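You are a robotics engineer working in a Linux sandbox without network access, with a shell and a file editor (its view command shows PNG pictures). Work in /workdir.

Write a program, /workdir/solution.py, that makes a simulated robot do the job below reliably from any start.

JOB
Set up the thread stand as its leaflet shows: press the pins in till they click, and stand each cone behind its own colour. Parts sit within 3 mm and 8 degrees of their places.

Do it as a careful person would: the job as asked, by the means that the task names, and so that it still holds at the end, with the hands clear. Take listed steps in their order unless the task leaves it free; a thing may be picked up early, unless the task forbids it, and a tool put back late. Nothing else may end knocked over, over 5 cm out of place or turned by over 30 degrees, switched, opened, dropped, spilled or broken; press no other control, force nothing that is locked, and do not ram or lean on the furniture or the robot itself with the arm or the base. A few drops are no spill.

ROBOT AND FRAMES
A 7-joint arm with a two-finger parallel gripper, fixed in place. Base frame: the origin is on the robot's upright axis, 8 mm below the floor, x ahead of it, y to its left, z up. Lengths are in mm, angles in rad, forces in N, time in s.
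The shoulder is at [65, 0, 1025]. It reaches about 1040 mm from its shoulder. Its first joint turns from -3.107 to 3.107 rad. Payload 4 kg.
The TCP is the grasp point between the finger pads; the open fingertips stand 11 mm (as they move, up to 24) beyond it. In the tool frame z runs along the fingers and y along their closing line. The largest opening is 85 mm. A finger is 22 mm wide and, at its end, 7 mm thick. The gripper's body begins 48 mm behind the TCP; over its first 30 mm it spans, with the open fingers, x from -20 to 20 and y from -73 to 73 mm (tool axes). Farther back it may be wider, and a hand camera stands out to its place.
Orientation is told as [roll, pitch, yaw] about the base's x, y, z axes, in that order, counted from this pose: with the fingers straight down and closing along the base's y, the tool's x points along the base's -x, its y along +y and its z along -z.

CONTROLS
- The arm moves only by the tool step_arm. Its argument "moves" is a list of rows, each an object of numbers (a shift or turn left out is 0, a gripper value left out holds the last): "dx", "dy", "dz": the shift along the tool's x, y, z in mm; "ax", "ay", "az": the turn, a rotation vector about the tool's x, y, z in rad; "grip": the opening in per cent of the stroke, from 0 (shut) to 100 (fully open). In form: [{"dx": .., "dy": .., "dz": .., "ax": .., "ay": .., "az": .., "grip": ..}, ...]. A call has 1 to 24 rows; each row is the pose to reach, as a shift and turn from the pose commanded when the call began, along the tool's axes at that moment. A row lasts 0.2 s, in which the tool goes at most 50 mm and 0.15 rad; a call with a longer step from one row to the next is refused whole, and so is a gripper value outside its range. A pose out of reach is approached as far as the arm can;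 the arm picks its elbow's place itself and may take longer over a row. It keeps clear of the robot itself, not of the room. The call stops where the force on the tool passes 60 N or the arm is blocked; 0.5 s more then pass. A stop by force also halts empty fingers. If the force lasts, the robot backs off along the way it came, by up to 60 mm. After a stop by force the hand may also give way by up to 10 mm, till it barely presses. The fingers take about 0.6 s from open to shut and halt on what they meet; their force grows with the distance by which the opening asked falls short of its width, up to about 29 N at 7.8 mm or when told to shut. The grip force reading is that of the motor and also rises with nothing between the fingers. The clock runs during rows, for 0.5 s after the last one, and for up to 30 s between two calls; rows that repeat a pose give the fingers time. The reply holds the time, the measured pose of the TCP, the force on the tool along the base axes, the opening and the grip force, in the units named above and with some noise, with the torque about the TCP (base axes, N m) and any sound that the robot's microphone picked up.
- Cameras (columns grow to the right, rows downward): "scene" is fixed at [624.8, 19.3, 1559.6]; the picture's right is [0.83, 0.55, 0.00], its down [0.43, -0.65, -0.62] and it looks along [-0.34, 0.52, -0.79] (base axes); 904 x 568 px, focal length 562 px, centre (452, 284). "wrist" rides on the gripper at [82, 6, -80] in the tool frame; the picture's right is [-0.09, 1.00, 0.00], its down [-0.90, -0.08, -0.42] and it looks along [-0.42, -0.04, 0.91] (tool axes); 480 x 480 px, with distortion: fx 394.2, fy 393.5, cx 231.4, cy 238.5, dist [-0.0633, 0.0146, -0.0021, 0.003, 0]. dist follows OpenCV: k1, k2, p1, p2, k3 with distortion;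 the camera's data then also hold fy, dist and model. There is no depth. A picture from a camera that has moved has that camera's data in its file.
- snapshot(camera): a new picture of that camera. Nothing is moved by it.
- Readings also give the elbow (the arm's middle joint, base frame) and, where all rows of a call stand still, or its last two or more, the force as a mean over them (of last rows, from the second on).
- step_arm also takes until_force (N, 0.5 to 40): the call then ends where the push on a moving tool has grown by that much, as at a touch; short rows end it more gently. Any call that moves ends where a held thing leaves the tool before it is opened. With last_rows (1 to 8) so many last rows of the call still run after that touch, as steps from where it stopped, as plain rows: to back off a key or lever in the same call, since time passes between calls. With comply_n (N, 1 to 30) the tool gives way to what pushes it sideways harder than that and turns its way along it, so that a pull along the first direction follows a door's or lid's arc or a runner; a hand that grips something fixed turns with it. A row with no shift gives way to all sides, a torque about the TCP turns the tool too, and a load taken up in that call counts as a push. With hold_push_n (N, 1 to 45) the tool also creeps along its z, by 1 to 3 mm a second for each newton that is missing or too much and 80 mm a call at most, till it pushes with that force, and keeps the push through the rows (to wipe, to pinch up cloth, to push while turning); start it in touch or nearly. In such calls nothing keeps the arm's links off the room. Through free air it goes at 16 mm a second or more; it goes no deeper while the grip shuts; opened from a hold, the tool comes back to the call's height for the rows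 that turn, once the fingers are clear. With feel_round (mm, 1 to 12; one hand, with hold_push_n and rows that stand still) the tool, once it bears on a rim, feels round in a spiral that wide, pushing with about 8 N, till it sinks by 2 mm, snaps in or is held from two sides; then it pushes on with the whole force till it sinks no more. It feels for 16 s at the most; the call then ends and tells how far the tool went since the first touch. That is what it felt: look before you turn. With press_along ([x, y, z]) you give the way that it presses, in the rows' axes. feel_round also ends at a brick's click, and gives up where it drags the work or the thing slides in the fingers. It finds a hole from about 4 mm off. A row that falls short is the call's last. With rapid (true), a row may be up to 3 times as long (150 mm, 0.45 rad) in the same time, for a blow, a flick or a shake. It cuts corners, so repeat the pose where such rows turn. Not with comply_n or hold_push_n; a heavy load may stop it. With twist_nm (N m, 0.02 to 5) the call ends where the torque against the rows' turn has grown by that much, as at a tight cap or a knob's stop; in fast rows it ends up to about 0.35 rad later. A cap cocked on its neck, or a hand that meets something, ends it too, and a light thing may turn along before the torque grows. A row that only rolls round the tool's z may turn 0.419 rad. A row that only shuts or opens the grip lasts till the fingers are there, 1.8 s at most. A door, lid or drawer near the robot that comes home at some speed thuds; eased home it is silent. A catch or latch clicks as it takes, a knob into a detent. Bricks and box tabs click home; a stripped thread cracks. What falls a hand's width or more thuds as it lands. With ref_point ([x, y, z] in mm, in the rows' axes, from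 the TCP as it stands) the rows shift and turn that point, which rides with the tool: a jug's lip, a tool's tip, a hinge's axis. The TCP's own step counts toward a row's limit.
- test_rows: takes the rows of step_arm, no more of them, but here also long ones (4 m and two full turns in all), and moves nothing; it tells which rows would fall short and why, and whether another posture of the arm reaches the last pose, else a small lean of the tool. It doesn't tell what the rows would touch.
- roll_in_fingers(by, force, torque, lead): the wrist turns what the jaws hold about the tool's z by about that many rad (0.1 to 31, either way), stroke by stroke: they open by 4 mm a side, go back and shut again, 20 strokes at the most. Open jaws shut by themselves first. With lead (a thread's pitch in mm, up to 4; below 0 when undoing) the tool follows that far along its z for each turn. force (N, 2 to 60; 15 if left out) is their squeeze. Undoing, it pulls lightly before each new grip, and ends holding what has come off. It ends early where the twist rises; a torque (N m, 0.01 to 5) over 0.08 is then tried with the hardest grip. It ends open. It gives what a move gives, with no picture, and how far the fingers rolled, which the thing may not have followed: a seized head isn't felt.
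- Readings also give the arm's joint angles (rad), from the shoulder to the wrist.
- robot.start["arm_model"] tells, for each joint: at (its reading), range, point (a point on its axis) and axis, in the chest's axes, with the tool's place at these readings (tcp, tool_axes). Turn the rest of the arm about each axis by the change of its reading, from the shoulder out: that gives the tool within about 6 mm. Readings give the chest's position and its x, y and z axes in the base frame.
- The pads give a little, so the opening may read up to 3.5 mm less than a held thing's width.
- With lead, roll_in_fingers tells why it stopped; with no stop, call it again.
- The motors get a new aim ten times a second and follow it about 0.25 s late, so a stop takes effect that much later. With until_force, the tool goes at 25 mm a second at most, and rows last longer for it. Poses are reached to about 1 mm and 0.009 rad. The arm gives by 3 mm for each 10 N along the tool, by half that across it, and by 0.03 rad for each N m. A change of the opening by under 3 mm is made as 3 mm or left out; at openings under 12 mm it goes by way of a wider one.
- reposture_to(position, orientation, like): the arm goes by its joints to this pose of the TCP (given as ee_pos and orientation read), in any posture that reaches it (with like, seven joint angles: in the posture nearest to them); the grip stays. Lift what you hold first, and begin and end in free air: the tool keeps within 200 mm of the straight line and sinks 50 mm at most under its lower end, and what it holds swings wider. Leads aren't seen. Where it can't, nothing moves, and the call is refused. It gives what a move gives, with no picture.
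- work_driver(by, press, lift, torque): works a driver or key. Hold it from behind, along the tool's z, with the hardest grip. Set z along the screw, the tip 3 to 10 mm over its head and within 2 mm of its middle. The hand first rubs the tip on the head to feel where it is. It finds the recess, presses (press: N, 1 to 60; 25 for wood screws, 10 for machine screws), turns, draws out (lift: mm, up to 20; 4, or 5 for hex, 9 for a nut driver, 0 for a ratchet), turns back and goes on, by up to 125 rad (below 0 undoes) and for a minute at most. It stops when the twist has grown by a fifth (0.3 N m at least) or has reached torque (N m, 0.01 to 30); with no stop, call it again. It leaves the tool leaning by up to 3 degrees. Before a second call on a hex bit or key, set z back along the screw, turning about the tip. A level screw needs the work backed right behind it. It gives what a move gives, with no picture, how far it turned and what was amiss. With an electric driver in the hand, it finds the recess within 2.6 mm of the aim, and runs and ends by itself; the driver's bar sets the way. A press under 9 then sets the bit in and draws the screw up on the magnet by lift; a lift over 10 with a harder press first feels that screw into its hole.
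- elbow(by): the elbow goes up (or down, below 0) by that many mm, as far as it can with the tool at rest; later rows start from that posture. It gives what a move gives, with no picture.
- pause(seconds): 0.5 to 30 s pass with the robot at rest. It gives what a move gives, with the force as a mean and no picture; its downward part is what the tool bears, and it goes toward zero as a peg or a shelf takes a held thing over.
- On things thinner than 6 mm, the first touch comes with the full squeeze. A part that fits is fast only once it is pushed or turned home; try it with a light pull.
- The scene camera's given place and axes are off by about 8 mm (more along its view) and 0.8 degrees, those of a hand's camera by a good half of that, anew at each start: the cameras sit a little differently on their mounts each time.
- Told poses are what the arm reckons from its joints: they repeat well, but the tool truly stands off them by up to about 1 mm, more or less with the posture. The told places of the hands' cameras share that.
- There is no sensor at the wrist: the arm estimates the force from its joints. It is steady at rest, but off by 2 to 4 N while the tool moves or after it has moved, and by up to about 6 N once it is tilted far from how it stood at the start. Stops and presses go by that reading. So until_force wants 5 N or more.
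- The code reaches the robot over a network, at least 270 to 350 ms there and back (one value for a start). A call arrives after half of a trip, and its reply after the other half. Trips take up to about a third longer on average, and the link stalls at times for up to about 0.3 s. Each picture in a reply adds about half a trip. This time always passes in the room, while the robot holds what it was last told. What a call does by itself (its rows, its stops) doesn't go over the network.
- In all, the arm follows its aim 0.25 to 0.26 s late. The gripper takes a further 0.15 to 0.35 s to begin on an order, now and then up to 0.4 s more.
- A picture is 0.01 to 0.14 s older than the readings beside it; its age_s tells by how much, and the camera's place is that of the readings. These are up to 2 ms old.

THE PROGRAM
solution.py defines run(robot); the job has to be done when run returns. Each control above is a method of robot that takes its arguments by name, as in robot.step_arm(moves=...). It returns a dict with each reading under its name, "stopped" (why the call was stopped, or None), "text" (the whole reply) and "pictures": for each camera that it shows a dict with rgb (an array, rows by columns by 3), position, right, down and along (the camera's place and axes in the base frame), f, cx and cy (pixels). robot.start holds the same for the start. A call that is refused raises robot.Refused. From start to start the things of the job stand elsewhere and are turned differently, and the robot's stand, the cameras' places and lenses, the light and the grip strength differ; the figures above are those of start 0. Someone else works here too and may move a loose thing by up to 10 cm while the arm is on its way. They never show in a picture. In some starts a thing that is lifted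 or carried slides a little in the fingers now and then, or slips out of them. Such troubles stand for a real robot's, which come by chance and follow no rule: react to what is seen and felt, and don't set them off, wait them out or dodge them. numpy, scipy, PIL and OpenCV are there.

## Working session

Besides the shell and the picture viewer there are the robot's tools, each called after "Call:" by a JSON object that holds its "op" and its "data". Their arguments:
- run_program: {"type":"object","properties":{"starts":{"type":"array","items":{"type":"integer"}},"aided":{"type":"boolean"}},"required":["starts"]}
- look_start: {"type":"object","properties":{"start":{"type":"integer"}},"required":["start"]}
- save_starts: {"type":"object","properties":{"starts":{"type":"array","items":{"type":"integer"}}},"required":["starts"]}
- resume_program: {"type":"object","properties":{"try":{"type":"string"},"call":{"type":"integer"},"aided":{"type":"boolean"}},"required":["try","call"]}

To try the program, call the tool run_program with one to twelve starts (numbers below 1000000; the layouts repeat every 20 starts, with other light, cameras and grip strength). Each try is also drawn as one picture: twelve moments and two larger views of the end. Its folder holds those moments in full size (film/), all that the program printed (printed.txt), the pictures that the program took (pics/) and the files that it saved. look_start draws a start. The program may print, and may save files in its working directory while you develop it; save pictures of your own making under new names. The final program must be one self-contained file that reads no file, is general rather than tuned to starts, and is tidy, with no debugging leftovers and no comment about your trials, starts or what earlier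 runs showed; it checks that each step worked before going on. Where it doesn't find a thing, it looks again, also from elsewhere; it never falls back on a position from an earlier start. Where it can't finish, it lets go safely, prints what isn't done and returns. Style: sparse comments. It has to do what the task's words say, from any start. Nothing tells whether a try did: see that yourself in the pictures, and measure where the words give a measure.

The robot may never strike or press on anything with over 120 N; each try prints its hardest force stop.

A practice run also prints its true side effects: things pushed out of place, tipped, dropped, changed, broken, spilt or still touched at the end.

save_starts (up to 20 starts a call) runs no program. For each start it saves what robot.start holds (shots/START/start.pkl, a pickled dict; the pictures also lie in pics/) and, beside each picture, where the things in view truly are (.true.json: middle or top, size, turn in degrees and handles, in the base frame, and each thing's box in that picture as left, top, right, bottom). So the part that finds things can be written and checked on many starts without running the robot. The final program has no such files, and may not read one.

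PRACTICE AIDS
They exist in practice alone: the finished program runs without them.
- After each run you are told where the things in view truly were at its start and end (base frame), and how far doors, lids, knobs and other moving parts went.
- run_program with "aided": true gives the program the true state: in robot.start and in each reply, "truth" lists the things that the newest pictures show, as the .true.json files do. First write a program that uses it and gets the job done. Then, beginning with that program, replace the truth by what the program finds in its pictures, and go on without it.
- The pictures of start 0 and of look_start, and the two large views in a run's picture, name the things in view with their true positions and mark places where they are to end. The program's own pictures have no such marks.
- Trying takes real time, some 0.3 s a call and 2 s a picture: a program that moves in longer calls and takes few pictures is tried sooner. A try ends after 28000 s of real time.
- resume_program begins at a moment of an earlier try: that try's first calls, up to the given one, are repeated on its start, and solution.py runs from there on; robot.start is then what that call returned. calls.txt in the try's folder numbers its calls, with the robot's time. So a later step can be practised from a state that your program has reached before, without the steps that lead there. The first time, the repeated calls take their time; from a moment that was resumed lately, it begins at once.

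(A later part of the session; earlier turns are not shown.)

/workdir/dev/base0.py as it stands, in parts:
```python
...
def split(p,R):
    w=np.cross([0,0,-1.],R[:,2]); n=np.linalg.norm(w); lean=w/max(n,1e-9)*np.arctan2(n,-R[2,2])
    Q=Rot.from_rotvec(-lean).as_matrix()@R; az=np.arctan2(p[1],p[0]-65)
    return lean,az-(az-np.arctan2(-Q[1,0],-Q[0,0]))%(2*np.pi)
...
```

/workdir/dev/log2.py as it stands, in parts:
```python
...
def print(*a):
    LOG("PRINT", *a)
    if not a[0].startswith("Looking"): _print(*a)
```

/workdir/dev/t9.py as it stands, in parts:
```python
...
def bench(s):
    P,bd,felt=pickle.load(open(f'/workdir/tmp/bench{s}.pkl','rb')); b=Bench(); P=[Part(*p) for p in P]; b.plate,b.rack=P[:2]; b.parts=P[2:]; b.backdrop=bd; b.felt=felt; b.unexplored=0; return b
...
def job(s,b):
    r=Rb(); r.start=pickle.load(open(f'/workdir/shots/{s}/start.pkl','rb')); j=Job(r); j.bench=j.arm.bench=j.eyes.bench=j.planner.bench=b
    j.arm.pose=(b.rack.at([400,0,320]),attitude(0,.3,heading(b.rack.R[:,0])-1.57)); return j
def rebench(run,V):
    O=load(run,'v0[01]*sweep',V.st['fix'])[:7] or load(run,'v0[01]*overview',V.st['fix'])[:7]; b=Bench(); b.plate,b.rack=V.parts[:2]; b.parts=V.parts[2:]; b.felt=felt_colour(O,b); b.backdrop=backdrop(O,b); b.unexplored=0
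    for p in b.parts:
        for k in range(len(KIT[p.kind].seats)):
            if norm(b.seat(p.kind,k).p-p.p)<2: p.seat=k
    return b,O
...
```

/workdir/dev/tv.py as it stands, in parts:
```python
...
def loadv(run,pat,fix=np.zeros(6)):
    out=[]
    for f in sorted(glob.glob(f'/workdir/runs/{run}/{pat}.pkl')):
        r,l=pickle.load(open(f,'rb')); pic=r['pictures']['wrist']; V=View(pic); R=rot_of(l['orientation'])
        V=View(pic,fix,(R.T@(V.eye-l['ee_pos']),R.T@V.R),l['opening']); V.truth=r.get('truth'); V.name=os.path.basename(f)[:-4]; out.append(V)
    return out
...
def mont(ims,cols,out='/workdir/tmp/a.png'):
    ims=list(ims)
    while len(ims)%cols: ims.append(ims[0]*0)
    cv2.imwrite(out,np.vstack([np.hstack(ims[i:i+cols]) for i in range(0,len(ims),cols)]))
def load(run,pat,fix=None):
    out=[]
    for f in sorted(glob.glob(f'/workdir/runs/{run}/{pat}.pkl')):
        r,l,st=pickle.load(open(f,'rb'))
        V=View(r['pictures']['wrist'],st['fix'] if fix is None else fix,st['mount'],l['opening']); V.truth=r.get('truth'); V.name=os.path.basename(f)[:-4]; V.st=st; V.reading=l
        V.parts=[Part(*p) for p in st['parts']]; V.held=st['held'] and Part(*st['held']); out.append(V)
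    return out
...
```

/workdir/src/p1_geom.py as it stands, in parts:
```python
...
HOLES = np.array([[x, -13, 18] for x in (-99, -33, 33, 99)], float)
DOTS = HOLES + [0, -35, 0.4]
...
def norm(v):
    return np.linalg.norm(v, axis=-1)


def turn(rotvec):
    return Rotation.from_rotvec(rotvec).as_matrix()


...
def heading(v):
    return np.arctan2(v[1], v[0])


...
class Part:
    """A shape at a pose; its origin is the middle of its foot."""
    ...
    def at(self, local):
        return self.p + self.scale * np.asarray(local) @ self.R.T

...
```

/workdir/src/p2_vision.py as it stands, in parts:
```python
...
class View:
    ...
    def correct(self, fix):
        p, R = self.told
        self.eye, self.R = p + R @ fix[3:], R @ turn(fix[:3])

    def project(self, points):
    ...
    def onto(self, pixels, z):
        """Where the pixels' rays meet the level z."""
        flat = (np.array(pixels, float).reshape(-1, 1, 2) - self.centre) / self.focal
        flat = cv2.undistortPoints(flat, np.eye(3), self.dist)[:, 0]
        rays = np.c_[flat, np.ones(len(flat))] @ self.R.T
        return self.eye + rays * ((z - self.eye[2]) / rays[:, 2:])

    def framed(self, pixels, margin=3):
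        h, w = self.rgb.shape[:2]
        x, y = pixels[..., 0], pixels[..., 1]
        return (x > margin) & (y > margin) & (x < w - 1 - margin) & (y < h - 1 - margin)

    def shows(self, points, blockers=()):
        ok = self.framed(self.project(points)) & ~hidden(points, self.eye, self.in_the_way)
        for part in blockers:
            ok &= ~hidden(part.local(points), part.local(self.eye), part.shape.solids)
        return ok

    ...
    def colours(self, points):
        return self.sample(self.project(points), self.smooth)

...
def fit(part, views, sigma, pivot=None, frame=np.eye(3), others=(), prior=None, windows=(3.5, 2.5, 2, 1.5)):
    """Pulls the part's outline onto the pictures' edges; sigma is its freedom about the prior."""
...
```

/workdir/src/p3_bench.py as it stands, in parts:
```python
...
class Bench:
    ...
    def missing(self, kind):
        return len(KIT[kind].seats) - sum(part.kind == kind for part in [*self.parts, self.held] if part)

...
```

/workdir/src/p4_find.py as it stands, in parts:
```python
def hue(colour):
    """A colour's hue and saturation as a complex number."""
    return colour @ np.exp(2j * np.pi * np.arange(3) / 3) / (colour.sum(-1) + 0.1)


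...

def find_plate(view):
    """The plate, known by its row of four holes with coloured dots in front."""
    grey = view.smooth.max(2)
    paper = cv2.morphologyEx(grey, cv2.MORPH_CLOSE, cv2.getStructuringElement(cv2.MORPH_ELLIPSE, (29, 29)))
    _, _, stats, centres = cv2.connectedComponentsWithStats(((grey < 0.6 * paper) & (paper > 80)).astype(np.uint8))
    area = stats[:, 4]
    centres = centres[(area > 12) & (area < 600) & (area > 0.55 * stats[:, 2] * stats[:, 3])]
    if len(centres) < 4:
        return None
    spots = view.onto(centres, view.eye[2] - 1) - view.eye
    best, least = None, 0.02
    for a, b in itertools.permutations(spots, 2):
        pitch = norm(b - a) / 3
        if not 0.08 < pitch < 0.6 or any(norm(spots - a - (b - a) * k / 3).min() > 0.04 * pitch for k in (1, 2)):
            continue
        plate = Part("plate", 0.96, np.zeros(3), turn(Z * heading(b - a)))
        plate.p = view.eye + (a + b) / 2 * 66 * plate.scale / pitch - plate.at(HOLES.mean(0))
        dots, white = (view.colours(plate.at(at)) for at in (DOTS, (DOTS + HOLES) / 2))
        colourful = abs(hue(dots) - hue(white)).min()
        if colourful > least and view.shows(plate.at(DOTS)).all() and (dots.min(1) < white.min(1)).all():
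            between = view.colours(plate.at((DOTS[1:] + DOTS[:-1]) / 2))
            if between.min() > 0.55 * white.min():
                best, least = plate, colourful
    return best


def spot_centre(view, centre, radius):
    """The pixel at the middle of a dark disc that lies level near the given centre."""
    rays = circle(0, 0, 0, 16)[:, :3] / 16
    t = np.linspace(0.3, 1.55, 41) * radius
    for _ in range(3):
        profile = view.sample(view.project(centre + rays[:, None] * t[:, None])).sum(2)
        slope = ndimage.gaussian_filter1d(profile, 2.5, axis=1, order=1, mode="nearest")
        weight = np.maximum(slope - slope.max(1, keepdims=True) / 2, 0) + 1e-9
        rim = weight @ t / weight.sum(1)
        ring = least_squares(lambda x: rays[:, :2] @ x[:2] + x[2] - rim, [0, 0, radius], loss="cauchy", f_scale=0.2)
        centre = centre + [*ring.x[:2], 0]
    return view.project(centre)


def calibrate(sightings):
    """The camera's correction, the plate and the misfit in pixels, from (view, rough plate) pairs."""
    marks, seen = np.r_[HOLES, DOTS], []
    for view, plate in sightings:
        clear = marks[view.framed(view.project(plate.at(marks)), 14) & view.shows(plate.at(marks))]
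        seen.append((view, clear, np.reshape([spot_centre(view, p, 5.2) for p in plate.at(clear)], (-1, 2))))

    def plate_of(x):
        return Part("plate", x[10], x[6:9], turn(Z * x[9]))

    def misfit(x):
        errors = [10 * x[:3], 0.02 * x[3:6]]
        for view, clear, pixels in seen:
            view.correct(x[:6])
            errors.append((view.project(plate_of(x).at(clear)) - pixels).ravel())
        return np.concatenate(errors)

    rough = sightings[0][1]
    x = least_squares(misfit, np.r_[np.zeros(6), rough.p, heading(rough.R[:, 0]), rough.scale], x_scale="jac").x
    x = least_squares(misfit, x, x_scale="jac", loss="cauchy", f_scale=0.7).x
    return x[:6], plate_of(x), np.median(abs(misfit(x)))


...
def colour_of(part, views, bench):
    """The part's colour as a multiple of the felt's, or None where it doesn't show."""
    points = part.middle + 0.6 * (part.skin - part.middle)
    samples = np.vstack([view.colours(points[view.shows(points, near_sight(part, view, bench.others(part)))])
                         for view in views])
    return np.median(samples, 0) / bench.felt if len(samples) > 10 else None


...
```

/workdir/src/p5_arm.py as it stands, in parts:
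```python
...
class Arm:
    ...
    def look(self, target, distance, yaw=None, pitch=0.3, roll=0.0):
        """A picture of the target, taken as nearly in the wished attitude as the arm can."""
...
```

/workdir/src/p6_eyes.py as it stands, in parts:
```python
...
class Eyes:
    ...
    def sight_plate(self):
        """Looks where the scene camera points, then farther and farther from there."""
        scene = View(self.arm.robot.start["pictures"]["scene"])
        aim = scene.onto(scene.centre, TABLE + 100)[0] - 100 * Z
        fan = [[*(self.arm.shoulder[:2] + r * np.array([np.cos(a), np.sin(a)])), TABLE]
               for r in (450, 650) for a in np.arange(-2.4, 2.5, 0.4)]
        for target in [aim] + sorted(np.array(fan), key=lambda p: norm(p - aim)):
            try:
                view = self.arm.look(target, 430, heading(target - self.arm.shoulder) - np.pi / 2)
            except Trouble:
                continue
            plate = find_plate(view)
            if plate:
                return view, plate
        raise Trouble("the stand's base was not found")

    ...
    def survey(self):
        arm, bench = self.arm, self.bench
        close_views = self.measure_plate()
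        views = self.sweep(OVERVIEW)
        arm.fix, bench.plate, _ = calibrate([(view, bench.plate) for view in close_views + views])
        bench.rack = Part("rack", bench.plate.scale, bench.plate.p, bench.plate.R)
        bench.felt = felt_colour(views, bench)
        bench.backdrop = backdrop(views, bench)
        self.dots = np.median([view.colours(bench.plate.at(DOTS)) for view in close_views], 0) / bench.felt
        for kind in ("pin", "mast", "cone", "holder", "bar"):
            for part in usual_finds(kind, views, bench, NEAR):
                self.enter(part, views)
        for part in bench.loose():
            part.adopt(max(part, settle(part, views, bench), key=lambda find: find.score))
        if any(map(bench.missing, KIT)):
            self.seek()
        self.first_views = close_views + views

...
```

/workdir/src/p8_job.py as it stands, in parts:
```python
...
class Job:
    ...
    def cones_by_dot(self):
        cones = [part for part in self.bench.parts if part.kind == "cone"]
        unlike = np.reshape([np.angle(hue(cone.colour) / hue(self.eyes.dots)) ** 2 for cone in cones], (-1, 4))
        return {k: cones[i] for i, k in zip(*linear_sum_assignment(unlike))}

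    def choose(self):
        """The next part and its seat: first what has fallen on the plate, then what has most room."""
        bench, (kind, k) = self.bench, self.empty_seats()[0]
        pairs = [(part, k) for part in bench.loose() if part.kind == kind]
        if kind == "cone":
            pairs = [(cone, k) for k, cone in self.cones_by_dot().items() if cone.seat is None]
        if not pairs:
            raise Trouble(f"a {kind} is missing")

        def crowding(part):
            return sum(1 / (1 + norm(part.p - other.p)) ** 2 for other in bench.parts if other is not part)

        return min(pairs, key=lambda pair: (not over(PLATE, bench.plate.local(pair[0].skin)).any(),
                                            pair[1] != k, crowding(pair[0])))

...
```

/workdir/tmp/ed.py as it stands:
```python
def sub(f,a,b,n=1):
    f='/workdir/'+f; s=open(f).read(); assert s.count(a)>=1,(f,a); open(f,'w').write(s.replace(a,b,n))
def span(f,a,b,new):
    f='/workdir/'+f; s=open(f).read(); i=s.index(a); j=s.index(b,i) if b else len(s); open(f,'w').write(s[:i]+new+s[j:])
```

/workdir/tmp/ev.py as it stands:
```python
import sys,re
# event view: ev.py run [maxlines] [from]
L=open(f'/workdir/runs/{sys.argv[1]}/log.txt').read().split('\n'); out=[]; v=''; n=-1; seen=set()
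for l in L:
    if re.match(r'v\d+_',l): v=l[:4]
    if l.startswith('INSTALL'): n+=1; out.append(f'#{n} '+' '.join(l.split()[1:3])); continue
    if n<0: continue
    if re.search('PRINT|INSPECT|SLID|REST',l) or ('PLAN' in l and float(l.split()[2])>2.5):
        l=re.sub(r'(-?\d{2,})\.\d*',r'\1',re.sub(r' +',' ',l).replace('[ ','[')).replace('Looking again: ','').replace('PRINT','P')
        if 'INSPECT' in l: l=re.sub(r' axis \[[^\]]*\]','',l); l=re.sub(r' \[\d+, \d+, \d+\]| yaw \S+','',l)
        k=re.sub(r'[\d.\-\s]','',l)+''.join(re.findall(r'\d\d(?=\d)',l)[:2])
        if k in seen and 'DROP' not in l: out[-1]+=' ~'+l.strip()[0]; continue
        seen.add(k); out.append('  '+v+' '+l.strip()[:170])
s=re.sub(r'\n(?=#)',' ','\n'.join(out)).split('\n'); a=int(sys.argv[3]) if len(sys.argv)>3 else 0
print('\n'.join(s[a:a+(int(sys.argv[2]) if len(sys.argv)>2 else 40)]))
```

Call:
{"op": "save_starts", "data": {"starts": [120,121,122,123,124,125,126,127,128,129,130,131,132,133,134,135,136,137,138,139]}}

```text
shots/120: start.pkl, pics/000_scene.true.json, pics/000_wrist.true.json
shots/121: start.pkl, pics/000_scene.true.json, pics/000_wrist.true.json
shots/122: start.pkl, pics/000_scene.true.json, pics/000_wrist.true.json
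shots/123: start.pkl, pics/000_scene.true.json, pics/000_wrist.true.json
shots/124: start.pkl, pics/000_scene.true.json, pics/000_wrist.true.json
shots/125: start.pkl, pics/000_scene.true.json, pics/000_wrist.true.json
shots/126: start.pkl, pics/000_scene.true.json, pics/000_wrist.true.json
shots/127: start.pkl, pics/000_scene.true.json, pics/000_wrist.true.json
shots/128: start.pkl, pics/000_scene.true.json, pics/000_wrist.true.json
shots/129: start.pkl, pics/000_scene.true.json, pics/000_wrist.true.json
shots/130: start.pkl, pics/000_scene.true.json, pics/000_wrist.true.json
shots/131: start.pkl, pics/000_scene.true.json, pics/000_wrist.true.json
shots/132: start.pkl, pics/000_scene.true.json, pics/000_wrist.true.json
shots/133: start.pkl, pics/000_scene.true.json, pics/000_wrist.true.json
shots/134: start.pkl, pics/000_scene.true.json, pics/000_wrist.true.json
shots/135: start.pkl, pics/000_scene.true.json, pics/000_wrist.true.json
shots/136: start.pkl, pics/000_scene.true.json, pics/000_wrist.true.json
shots/137: start.pkl, pics/000_scene.true.json, pics/000_wrist.true.json
shots/138: start.pkl, pics/000_scene.true.json, pics/000_wrist.true.json
shots/139: start.pkl, pics/000_scene.true.json, pics/000_wrist.true.json
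```

Call:
{"op": "save_starts", "data": {"starts": [140,141,142,143,144,145,146,147,148,149,150,151,152,153,154,155,156,157,158,159]}}

```text
shots/140: start.pkl, pics/000_scene.true.json, pics/000_wrist.true.json
shots/141: start.pkl, pics/000_scene.true.json, pics/000_wrist.true.json
shots/142: start.pkl, pics/000_scene.true.json, pics/000_wrist.true.json
shots/143: start.pkl, pics/000_scene.true.json, pics/000_wrist.true.json
shots/144: start.pkl, pics/000_scene.true.json, pics/000_wrist.true.json
shots/145: start.pkl, pics/000_scene.true.json, pics/000_wrist.true.json
shots/146: start.pkl, pics/000_scene.true.json, pics/000_wrist.true.json
shots/147: start.pkl, pics/000_scene.true.json, pics/000_wrist.true.json
shots/148: start.pkl, pics/000_scene.true.json, pics/000_wrist.true.json
shots/149: start.pkl, pics/000_scene.true.json, pics/000_wrist.true.json
shots/150: start.pkl, pics/000_scene.true.json, pics/000_wrist.true.json
shots/151: start.pkl, pics/000_scene.true.json, pics/000_wrist.true.json
shots/152: start.pkl, pics/000_scene.true.json, pics/000_wrist.true.json
shots/153: start.pkl, pics/000_scene.true.json, pics/000_wrist.true.json
shots/154: start.pkl, pics/000_scene.true.json, pics/000_wrist.true.json
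shots/155: start.pkl, pics/000_scene.true.json, pics/000_wrist.true.json
shots/156: start.pkl, pics/000_scene.true.json, pics/000_wrist.true.json
shots/157: start.pkl, pics/000_scene.true.json, pics/000_wrist.true.json
shots/158: start.pkl, pics/000_scene.true.json, pics/000_wrist.true.json
shots/159: start.pkl, pics/000_scene.true.json, pics/000_wrist.true.json
```

```bash
cd /workdir/dev; cat > t14.py <<'E'
from tv import *
rows=[]
for d in glob.glob('/workdir/shots/*'):
    s=pickle.load(open(d+'/start.pkl','rb')); im=s['pictures']['wrist']['rgb'].astype('f4'); g=im.mean(2)
    noise=np.median(abs(cv2.Laplacian(g,-1))); sm=cv2.GaussianBlur(g,(0,0),2)
    sharp=np.percentile(abs(cv2.Sobel(g,-1,1,0)),99.7)/np.percentile(abs(cv2.Sobel(sm,-1,1,0)),99.7)
    rows.append((int(d.split('/')[-1]),np.percentile(g,85),(im.min(2)>250).mean()*100,noise,sharp,im[g>120][:,0].mean()/im[g>120][:,2].mean()))
R=np.array(rows); pick=[]
for k,n in enumerate(('p85','sat','noise','sharp','warm'),1):
    o=R[np.argsort(R[:,k])]; print(n,' '.join('%d:%.3g'%(r[0],r[k]) for r in o[:6]),'...',' '.join('%d:%.3g'%(r[0],r[k]) for r in o[-7:]),'| 14: %.3g'%R[R[:,0]==14,k][0]); pick+=[o[0,0],o[-1,0]]
ims=[]
for p in pick:
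    im=cv2.resize(pickle.load(open(f'/workdir/shots/{int(p)}/start.pkl','rb'))['pictures']['wrist']['rgb'][...,::-1].astype('u1'),(280,280),interpolation=cv2.INTER_AREA); cv2.putText(im,'%d'%p,(3,14),0,.5,(0,255,255)); ims.append(im)
mont(ims[::2]+ims[1::2],5)
E
python t14.py; cd ..; for s in 2 5; do echo == $s; python tmp/ev.py 018_start$s 48; done
```

```text
p85 145:116 23:127 21:132 156:133 108:137 138:137 ... 1:197 133:202 111:206 153:207 4:210 1001:227 139:241 | 14: 197
sat 3:0 138:0 106:0 108:0 5015:0 8:0 ... 158:4.89 127:4.92 139:6.02 102:6.91 14:6.99 144:7.38 1001:8.35 | 14: 6.99
noise 10:2 11:2 125:2 148:2 128:2 113:2.33 ... 35:5.67 117:5.67 143:5.67 1001:6 8:6.33 13:6.33 142:7 | 14: 5
sharp 137:1.69 148:1.75 11:1.75 35:1.83 106:1.84 114:1.87 ... 41:2.55 129:2.56 149:2.57 19:2.6 117:2.63 140:2.65 131:2.82 | 14: 2.11
warm 146:0.962 22:0.998 9:1.02 111:1.03 140:1.03 141:1.03 ... 6:1.3 153:1.3 136:1.35 132:1.36 156:1.39 112:1.4 149:1.46 | 14: 1.22
== 2
#0 pin 0 #1 pin 1 #2 pin 2 #3 pin 3 #4 holder 0
  v021 P DROPPED holder at [141 156 135].
  v031 INSPECT holder [618 420 758] s0.62 tilt 97 => holder [618 420 758] s0.53 tilt 97 IN tilt 97 truth-mine [-0.65 0. 1.22] #5 holder 0 #6 holder 1
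  v034 PLAN cost 0.93 w 25/40 toolz [0. -0. -1.] uv [315 187 5.22] REST holder [413 387 768] s0.53 tilt 97 axis [0.61 -0.78 -0.12] #7 holder 1
  v037 P DROPPED holder at [356 -135 135 ].
  v047 INSPECT holder [398 191 767] s0.75 tilt 0 => holder [398 191 769 ] s0.57 tilt 0 IN tilt 0 truth-mine [0.26 0.16 -0. ] #8 holder 1
  v049 HOLD SLID [1.64 0. 29] -> [-0.39 0.44 30] axis [-0.14 -0. -0.99] -> [-0.1 0. -0.99] [256, 564, 899] tilt 0 yaw -1.0 truth-mine [-0.21 -0.41 1. ] #9 holder 2
  v050 PLAN cost 5.91 w 25/40 toolz [-0.53 0.63 -0.57] uv [211 0.74 13] None #10 holder 3 #11 cone 1
  v062 P DROPPED cone at [-207 -49 135].
  v072 INSPECT cone [112 690 807 ] s0.64 tilt 1 => cone [112 690 806] s0.60 tilt 1 IN tilt 0 truth-mine [0.26 -0.43 0.38] #12 cone 1 #13 cone 2
  v076 P DROPPED cone at [-127 56 165].
  v086 INSPECT cone [207 764 775] s0.53 tilt 95 => cone [207 764 775 ] s0.47 tilt 95 IN tilt 96 truth-mine [-0.7 0.65 1.5 ] #14 cone 2
  v086 PLAN cost 1.91 w 43/58 toolz [0.15 0.25 -0.96] uv [-228 74 22] REST cone [163 719 777] s0.47 tilt 95 axis [-0.78 -0.62 -0.09]
  v088 HOLD SLID [53 0. 0.72] -> [52 0.22 -1.78] axis [-0.97 -0. 0.24] -> [-0.97 0. 0.26] [198, 760, 820] tilt 96 yaw 29 truth-mine [0.73 0.78 -0.28] #15 cone 2 ~P ~P #16 cone 2
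  v098 HOLD SLID [43 0. 47] -> [43 0.66 46] axis [-0.8 -0. -0.6] -> [-0.82 -0. -0.57] [297, 516, 933] tilt 1 yaw 23 truth-mine [0.09 1.18 -3.45] ~H ~H
  v108 P the cone did not go onto its seat. ~H #17 cone 2 ~P #18 cone 2 ~P #19 cone 2 ~P ~H #20 cone 2 #21 cone 3 #22 cone 0 #23 mast 0
  v201 P DROPPED mast at [21 40 93].
  v211 INSPECT mast [331 554 861] s0.66 tilt 0 => mast [331 555 861] s0.63 tilt 0 IN tilt 0 truth-mine [-0.28 -0.14 -0.07] #24 mast 0 #25 bar 0
  v215 P DROPPED bar at [128 -28 251].
  v225 INSPECT bar [300 407 767] s0.59 tilt 1 => bar [300 406 767] s0.58 tilt 2 IN tilt 90 truth-mine [-0.3 -5.97 -4.14] #26 bar 0
  v225 PLAN cost 5.57 w 17/25 toolz [0.49 -0.08 -0.87] uv [121 -79 13] None
  v241 P the bar did not go onto its seat. #27 bar 0
  v249 PLAN cost 3.59 w 17/32 toolz [-0.32 0.39 -0.87] uv [-260 0.92 14] None
  v250 P the bar cannot be brought to its seat as it is held. #28 bar 0 ~P ~P #29 bar 0 ~P ~P #30 bar 0 ~P ~P #31 bar 0 ~P
  v287 HOLD SLID [-10 0. 33] -> [-13 0.22 31] axis [0.51 -0. -0.86] -> [0.61 -0. -0.79] [339, 589, 1007] tilt 87 yaw 127 truth-mine [4.21 3.86 -1.94]
  v288 HOLD SLID [-13 0.22 31] -> [-16 0.47 35] axis [0.61 -0. -0.79] -> [0.6 -0. -0.8] [338, 591, 1007] tilt 87 yaw 127 truth-mine [3.78 4.41 2.81]
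  v289 P the mast has left its place. #32 mast 0 #33 bar 0 ~P ~P
  v303 HOLD SLID [-8.28 -0. 27] -> [-10 -0.16 27] axis [0.5 0. -0.87] -> [0.57 0. -0.82] [138, 742, 868] tilt 90 yaw 39 truth-mine [4.62 -4.17 -3.57]
  v303 P Stopped: too many tries. Not in place: 1 x bar.
== 5
#0 pin 0
  v013 P DROPPED pin at [157 48 129].
  v023 INSPECT pin [404 388 759] s0.52 tilt 90 => pin [404 389 758] s0.44 tilt 90 IN tilt 90 truth-mine [1.16 -0.08 -0.99] #1 pin 0
  v023 PLAN cost 4.14 w 9.5/24 toolz [0.66 -0.09 -0.74] uv [199 -8.58 5.01] None #2 pin 1 #3 pin 2 #4 pin 3 #5 holder 0 #6 holder 1 #7 holder 2
  v038 P DROPPED holder at [300 -49 136].
  v048 INSPECT holder [455 287 768 ] s0.79 tilt 0 => holder [455 287 769] s0.62 tilt 0 IN tilt 0 truth-mine [1.3 0.39 -1.38] #8 holder 2 #9 holder 3
  v052 P the fingers missed the holder.
  v062 INSPECT holder [105 529 768] s0.80 tilt 0 => holder [105 529 768] s0.58 tilt 0 IN tilt 0 truth-mine [0.81 0.87 -0.64] #10 holder 3 #11 cone 1 #12 cone 2
  v069 P DROPPED cone at [-186 65 168].
  v079 INSPECT cone [74 637 775 ] s0.49 tilt 95 => cone [74 637 775] s0.45 tilt 95 IN tilt 96 truth-mine [0.37 0.62 0.38] #13 cone 2
  v079 PLAN cost 4.26 w 39/54 toolz [0.27 0.35 -0.9 ] uv [-234 -33 22] None
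  v088 P the stand's base is not where it was. #14 cone 2 #15 cone 3 #16 cone 0
  v110 P DROPPED cone at [-324 48 168].
  v131 P a cone is missing.
  v141 INSPECT cone [28 761 806] s0.62 tilt 1 => cone [27 761 806] s0.61 tilt 0 IN tilt 0 truth-mine [0.32 1.53 -0.63] #17 cone 0 #18 mast 0 #19 bar 0
  v148 P DROPPED bar at [350 -129 252].
  v158 INSPECT bar [371 172 761] s0.53 tilt 3 => bar [370 171 761] s0.50 tilt 4 IN tilt 94 truth-mine [-3.93 0.28 -6.14] #20 bar 0
  v158 PLAN cost 3.04 w 17/32 toolz [0.04 -0.13 -0.99] uv [319 -206 7.27] None
  v159 P the bar cannot be brought to its seat as it is held. #21 bar 0
  v169 HOLD SLID [1.62 -0. 29] -> [3.51 -0.19 25] axis [-0.13 0. -0.99] -> [-0.16 0. -0.99] [280, 534, 1002] tilt 88 yaw 140 truth-mine [3.19 5.92 -7.7 ] ~P #22 bar 0 ~H ~P #23 bar 0
  v189 HOLD SLID [2.11 -0. 29] -> [3.82 -0.17 25] axis [-0.13 0. -0.99] -> [-0.16 0. -0.99] [279, 534, 1002] tilt 87 yaw 139 truth-mine [3.15 5.7 -7.41] ~P #24 bar 0 ~H ~P #25 bar 0 ~H ~P #26 bar 0 ~H ~P
  v216 P Stopped: too many tries. Not in place: 1 x bar.
```

View /workdir/tmp/a.png

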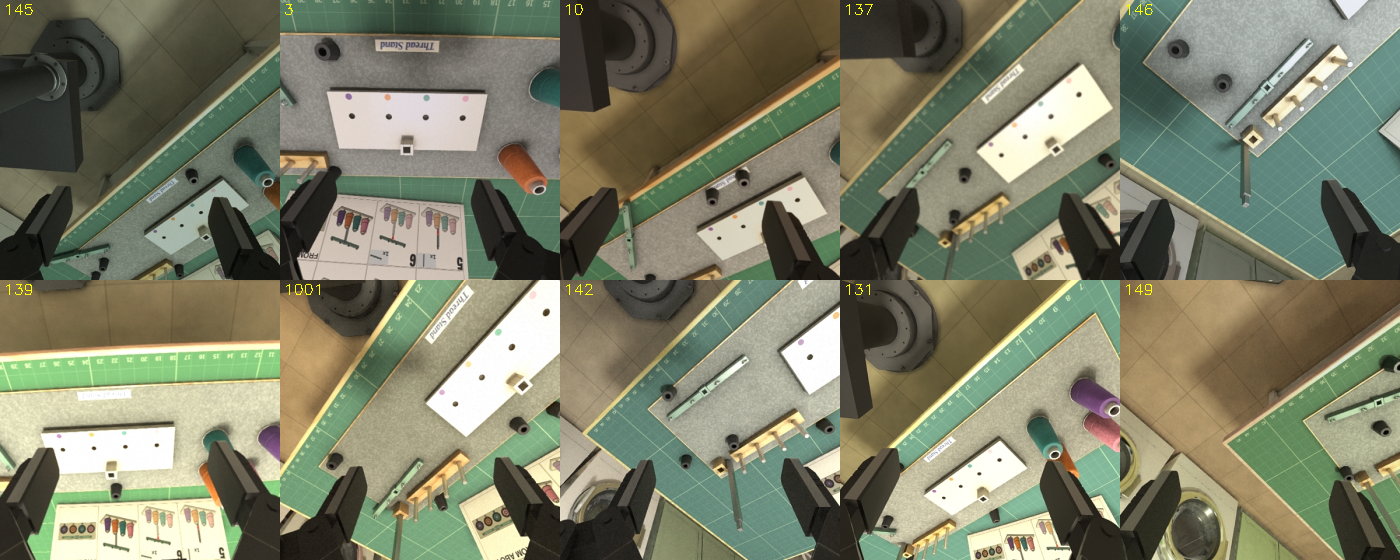

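```bash
cd /workdir && python - <<'E'
import sys; sys.path.insert(0,'/workdir/tmp')
from ed import *
span('src/p4_find.py',"def find_plate(","def spot_centre(",'''def dark_spots(view, share):
    """Pixels at the middles of small round spots with less than that share of the brightness round them."""
    grey = view.smooth.max(2)
    paper = cv2.morphologyEx(grey, cv2.MORPH_CLOSE, cv2.getStructuringElement(cv2.MORPH_ELLIPSE, (29, 29)))
    _, _, stats, centres = cv2.connectedComponentsWithStats(((grey < share * paper) & (paper > 70)).astype(np.uint8))
    w, h, area = stats[:, 2:].T
    return centres[(area > 12) & (area < 600) & (area > 0.6 * w * h) & (abs(w - h) < 0.3 * (w + h))]


def find_plate(view):
    """The plate, known by its row of four holes and its outline round them."""
    best, least = None, 0.4
    for centres in filter(len, (dark_spots(view, share) for share in (0.5, 0.68, 0.85))):
        spots = view.onto(centres, view.eye[2] - 1) - view.eye
        for a, b in itertools.permutations(spots, 2):
            pitch = norm(b - a) / 3
            if 0.08 < pitch < 0.6 and all(norm(spots - a - (b - a) * k / 3).min() < 0.04 * pitch for k in (1, 2)):
                plate = Part("plate", 0.96, np.zeros(3), turn(Z * heading(b - a)))
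                plate.p = view.eye + (a + b) / 2 * 66 * plate.scale / pitch - plate.at(HOLES.mean(0))
                plate = fit(plate, [view], [3, 3, 3, 0, 0, 0.02], windows=(6, 4, 2.5, 2))
                if plate.score > least:
                    best, least = plate, plate.score
    return best


def clear_marks(view, plate):
    """The holes and dots that show well; glare can wash a dot out."""
    marks = np.r_[HOLES, DOTS]
    points = plate.at(marks)
    contrast = (view.colours(plate.at(marks + 12 * X)) - view.colours(points)).sum(1)
    return marks[view.framed(view.project(points), 14) & view.shows(points) & (contrast > 25)]


''')
span('src/p4_find.py',"    marks, seen = np.r_[HOLES, DOTS], []","        seen.append((view, clear",'''    seen = []
    for view, plate in sightings:
        clear = clear_marks(view, plate)
''')
sub('src/p4_find.py',"def dark_spots(",'''def pair_colours(first, second):
    """Index pairs of like colours; only how the colours of each set differ from each other counts."""
    def traits(colours):
        hues, shades = hue(colours), np.log(colours.mean(1))
        hues, shades = ((x - x.mean()) / (x.std() + 1e-6) for x in (hues, shades))
        return np.c_[hues.real, hues.imag, 0.4 * shades]

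    return zip(*linear_sum_assignment(traits(np.array(first)) @ traits(np.array(second)).T, maximize=True))


def dark_spots(''')
span('src/p8_job.py',"        unlike = np.reshape(","    def choose",'''        if self.bench.missing("cone"):
            return {}
        return {k: cones[i] for k, i in pair_colours(self.eyes.dots, [cone.colour for cone in cones])}

''')
sub('src/p6_eyes.py',"        self.dots = np.median([view.colours(bench.plate.at(DOTS)) for view in close_views], 0) / bench.felt\n",
'''        self.dots = [np.mean([view.colours(dot)[0] for view in close_views + views if view.shows(dot)[0]], 0)
                     for dot in bench.plate.at(DOTS)[:, None]]
''')
sub('src/p6_eyes.py','''        for target in [aim] + sorted(np.array(fan), key=lambda p: norm(p - aim)):
            try:
                view = self.arm.look(target, 430, heading(target - self.arm.shoulder) - np.pi / 2)
''','''        targets = [aim, aim] + sorted(np.array(fan), key=lambda p: norm(p - aim))
        for target, pitch in zip(targets, itertools.cycle((0.3, -0.1))):
            try:
                view = self.arm.look(target, 430, heading(target - self.arm.shoulder) - np.pi / 2, pitch)
''')
E
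cd dev; cat > t14.py <<'E'
from t9 import *
def traits(colours):
    hues, shades = hue(colours), np.log(colours.mean(1))
    hues, shades = ((x - x.mean()) / (x.std() + 1e-6) for x in (hues, shades))
    return np.c_[hues.real, hues.imag, 0.4 * shades]
for d in [d for a in sys.argv[1:] for d in sorted(glob.glob('/workdir/runs/'+a))]:
    run=d.split('/')[-1]; Vs=load(run,'v00*plate',np.zeros(6)); t=time.time(); P=[find_plate(V) for V in Vs]; o=' '.join('%.2f'%p.score if p else '-' for p in P)+' %.1fs'%(time.time()-t)
    L=load(run,'v01[2-6]*check_loose')
    if L:
        b,O=rebench(run,L[0]); C=[V for V,p in zip(Vs,P) if p]; fix,pl,mis=calibrate([(V,p) for V,p in zip(Vs,P) if p])
        for V in C: V.correct(L[0].st['fix'])
        dots=[np.mean([V.colours(dot)[0] for V in C+O if V.shows(dot)[0]],0) for dot in b.plate.at(DOTS)[:,None]]
        cones=[p for p in b.parts if p.kind=='cone']; T=[t for V in O for t in V.truth or [] if 'thread cone' in t['name']]
        M=traits(np.array(dots))@traits(np.array([colour_of(c,O,b) for c in cones])).T; S=sorted((M[range(4),p].sum(),p) for p in itertools.permutations(range(4)))
        o+=' mis %.2f best %.2f margin %.2f '%(mis,S[-1][0],S[-1][0]-S[-2][0])+(' '.join(min(T,key=lambda t:norm(cones[i].middle-t['centre']))['name'][:3] for i in S[-1][1]) if T else '')
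    print(run,o)
E
OMP_NUM_THREADS=1 python t14.py '016*' '018*'; cd ..;  for s in 6 8 10; do echo == $s; python tmp/ev.py 018_start$s 12; done
```

```text
016_start12 0.83 0.83 0.79 0.81 0.78 0.81 1.3s mis 0.08 best 4.62 margin 1.29 pin tea ora pur
016_start35 0.76 0.71 0.68 0.81 0.70 0.74 1.3s mis 0.05 best 4.62 margin 1.32 pin tea ora pur
016_start4 0.67 0.62 0.66 0.74 0.77 0.68 0.70 0.74 1.7s mis 0.17 best 4.57 margin 1.32 pin tea ora pur
016_start7 0.79 0.79 0.77 0.80 0.74 0.82 1.4s mis 0.07 best 4.56 margin 1.08 pin tea ora pur
016_start9 0.80 0.81 0.79 0.80 0.79 0.78 1.2s mis 0.06 best 4.58 margin 1.48 pin tea ora pur
018_start10 0.80 0.82 0.80 0.79 0.79 0.80 1.2s mis 0.09 best 4.62 margin 1.45 pin tea ora pur
018_start14 0.58 0.58 - 0.69 0.58 - 0.60 - - - 1.2s
018_start2 0.80 0.78 0.71 0.75 0.71 0.70 1.2s mis 0.07 best 4.63 margin 1.37 pin tea ora pur
018_start5 0.78 0.82 0.78 0.80 0.75 0.79 1.2s mis 0.15 best 4.57 margin 1.12 pin tea ora pur
018_start6 0.80 0.79 0.76 0.75 0.79 0.80 1.3s mis 0.11 best 4.59 margin 1.55 pin tea ora pur
018_start8 0.80 0.80 0.78 0.79 0.81 0.81 1.3s mis 0.11 best 4.61 margin 1.22 pin tea ora pur
== 6
#0 pin 0 #1 pin 1 #2 pin 2 #3 pin 3
  v019 P DROPPED pin at [196 29 66].
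  v040 P a pin is missing. ~P
  v078 INSPECT pin [473 698 751 ] s0.47 tilt 91 => pin [470 698 757] s0.25 tilt 91 IN tilt 1 truth-mine [-218 -199 39] #4 pin 3
  v078 P the hand cannot get at the pin. ~P ~P ~P ~I #5 pin 3 ~P
  v158 P Stopped: too many tries. Not in place: 1 x pin, 4 x holder, 4 x cone, 1 x mast, 1 x bar.
== 8
#0 pin 0 #1 pin 1 #2 pin 2
  v017 P DROPPED pin at [86 8.95 63].
  v027 INSPECT pin [410 426 763] s0.60 tilt 90 => pin [410 427 764 ] s0.40 tilt 90 IN tilt 90 truth-mine [-0.95 0.79 -0. ] #3 pin 2
  v027 PLAN cost 3.71 w 9.9/24 toolz [0.5 -0.07 -0.87] uv [67 -10 23] None #4 pin 3
  v030 P DROPPED pin at [115 -5.39 93].
  v051 P a pin is missing. ~P ~P ~P
  v131 INSPECT pin [495 733 772] s0.51 tilt 0 => pin [494 731 772] s0.22 tilt 0 tilt 0 truth-mine [-191 -177 14] ~P ~I ~P ~P
  v183 P Stopped: too many tries. Not in place: 1 x pin, 4 x holder, 4 x cone, 1 x mast, 1 x bar.
== 10
#0 pin 0 #1 pin 1 #2 pin 2 #3 pin 3 #4 holder 0
  v022 HOLD SLID [-2.2 0. 28] -> [-2.24 0.03 30] axis [0.14 0. -0.99] -> [0.17 -0. -0.99] [308, 613, 884] tilt 1 yaw -41 truth-mine [0.41 -0.6 -0.85] #5 holder 1 #6 holder 2 #7 holder 3
  v030 P DROPPED holder at [50 -52 137].
  v051 P a holder is missing. ~P ~P ~P ~P ~P ~P
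  v177 P Stopped: too many tries. Not in place: 1 x holder, 4 x cone, 1 x mast, 1 x bar.
```

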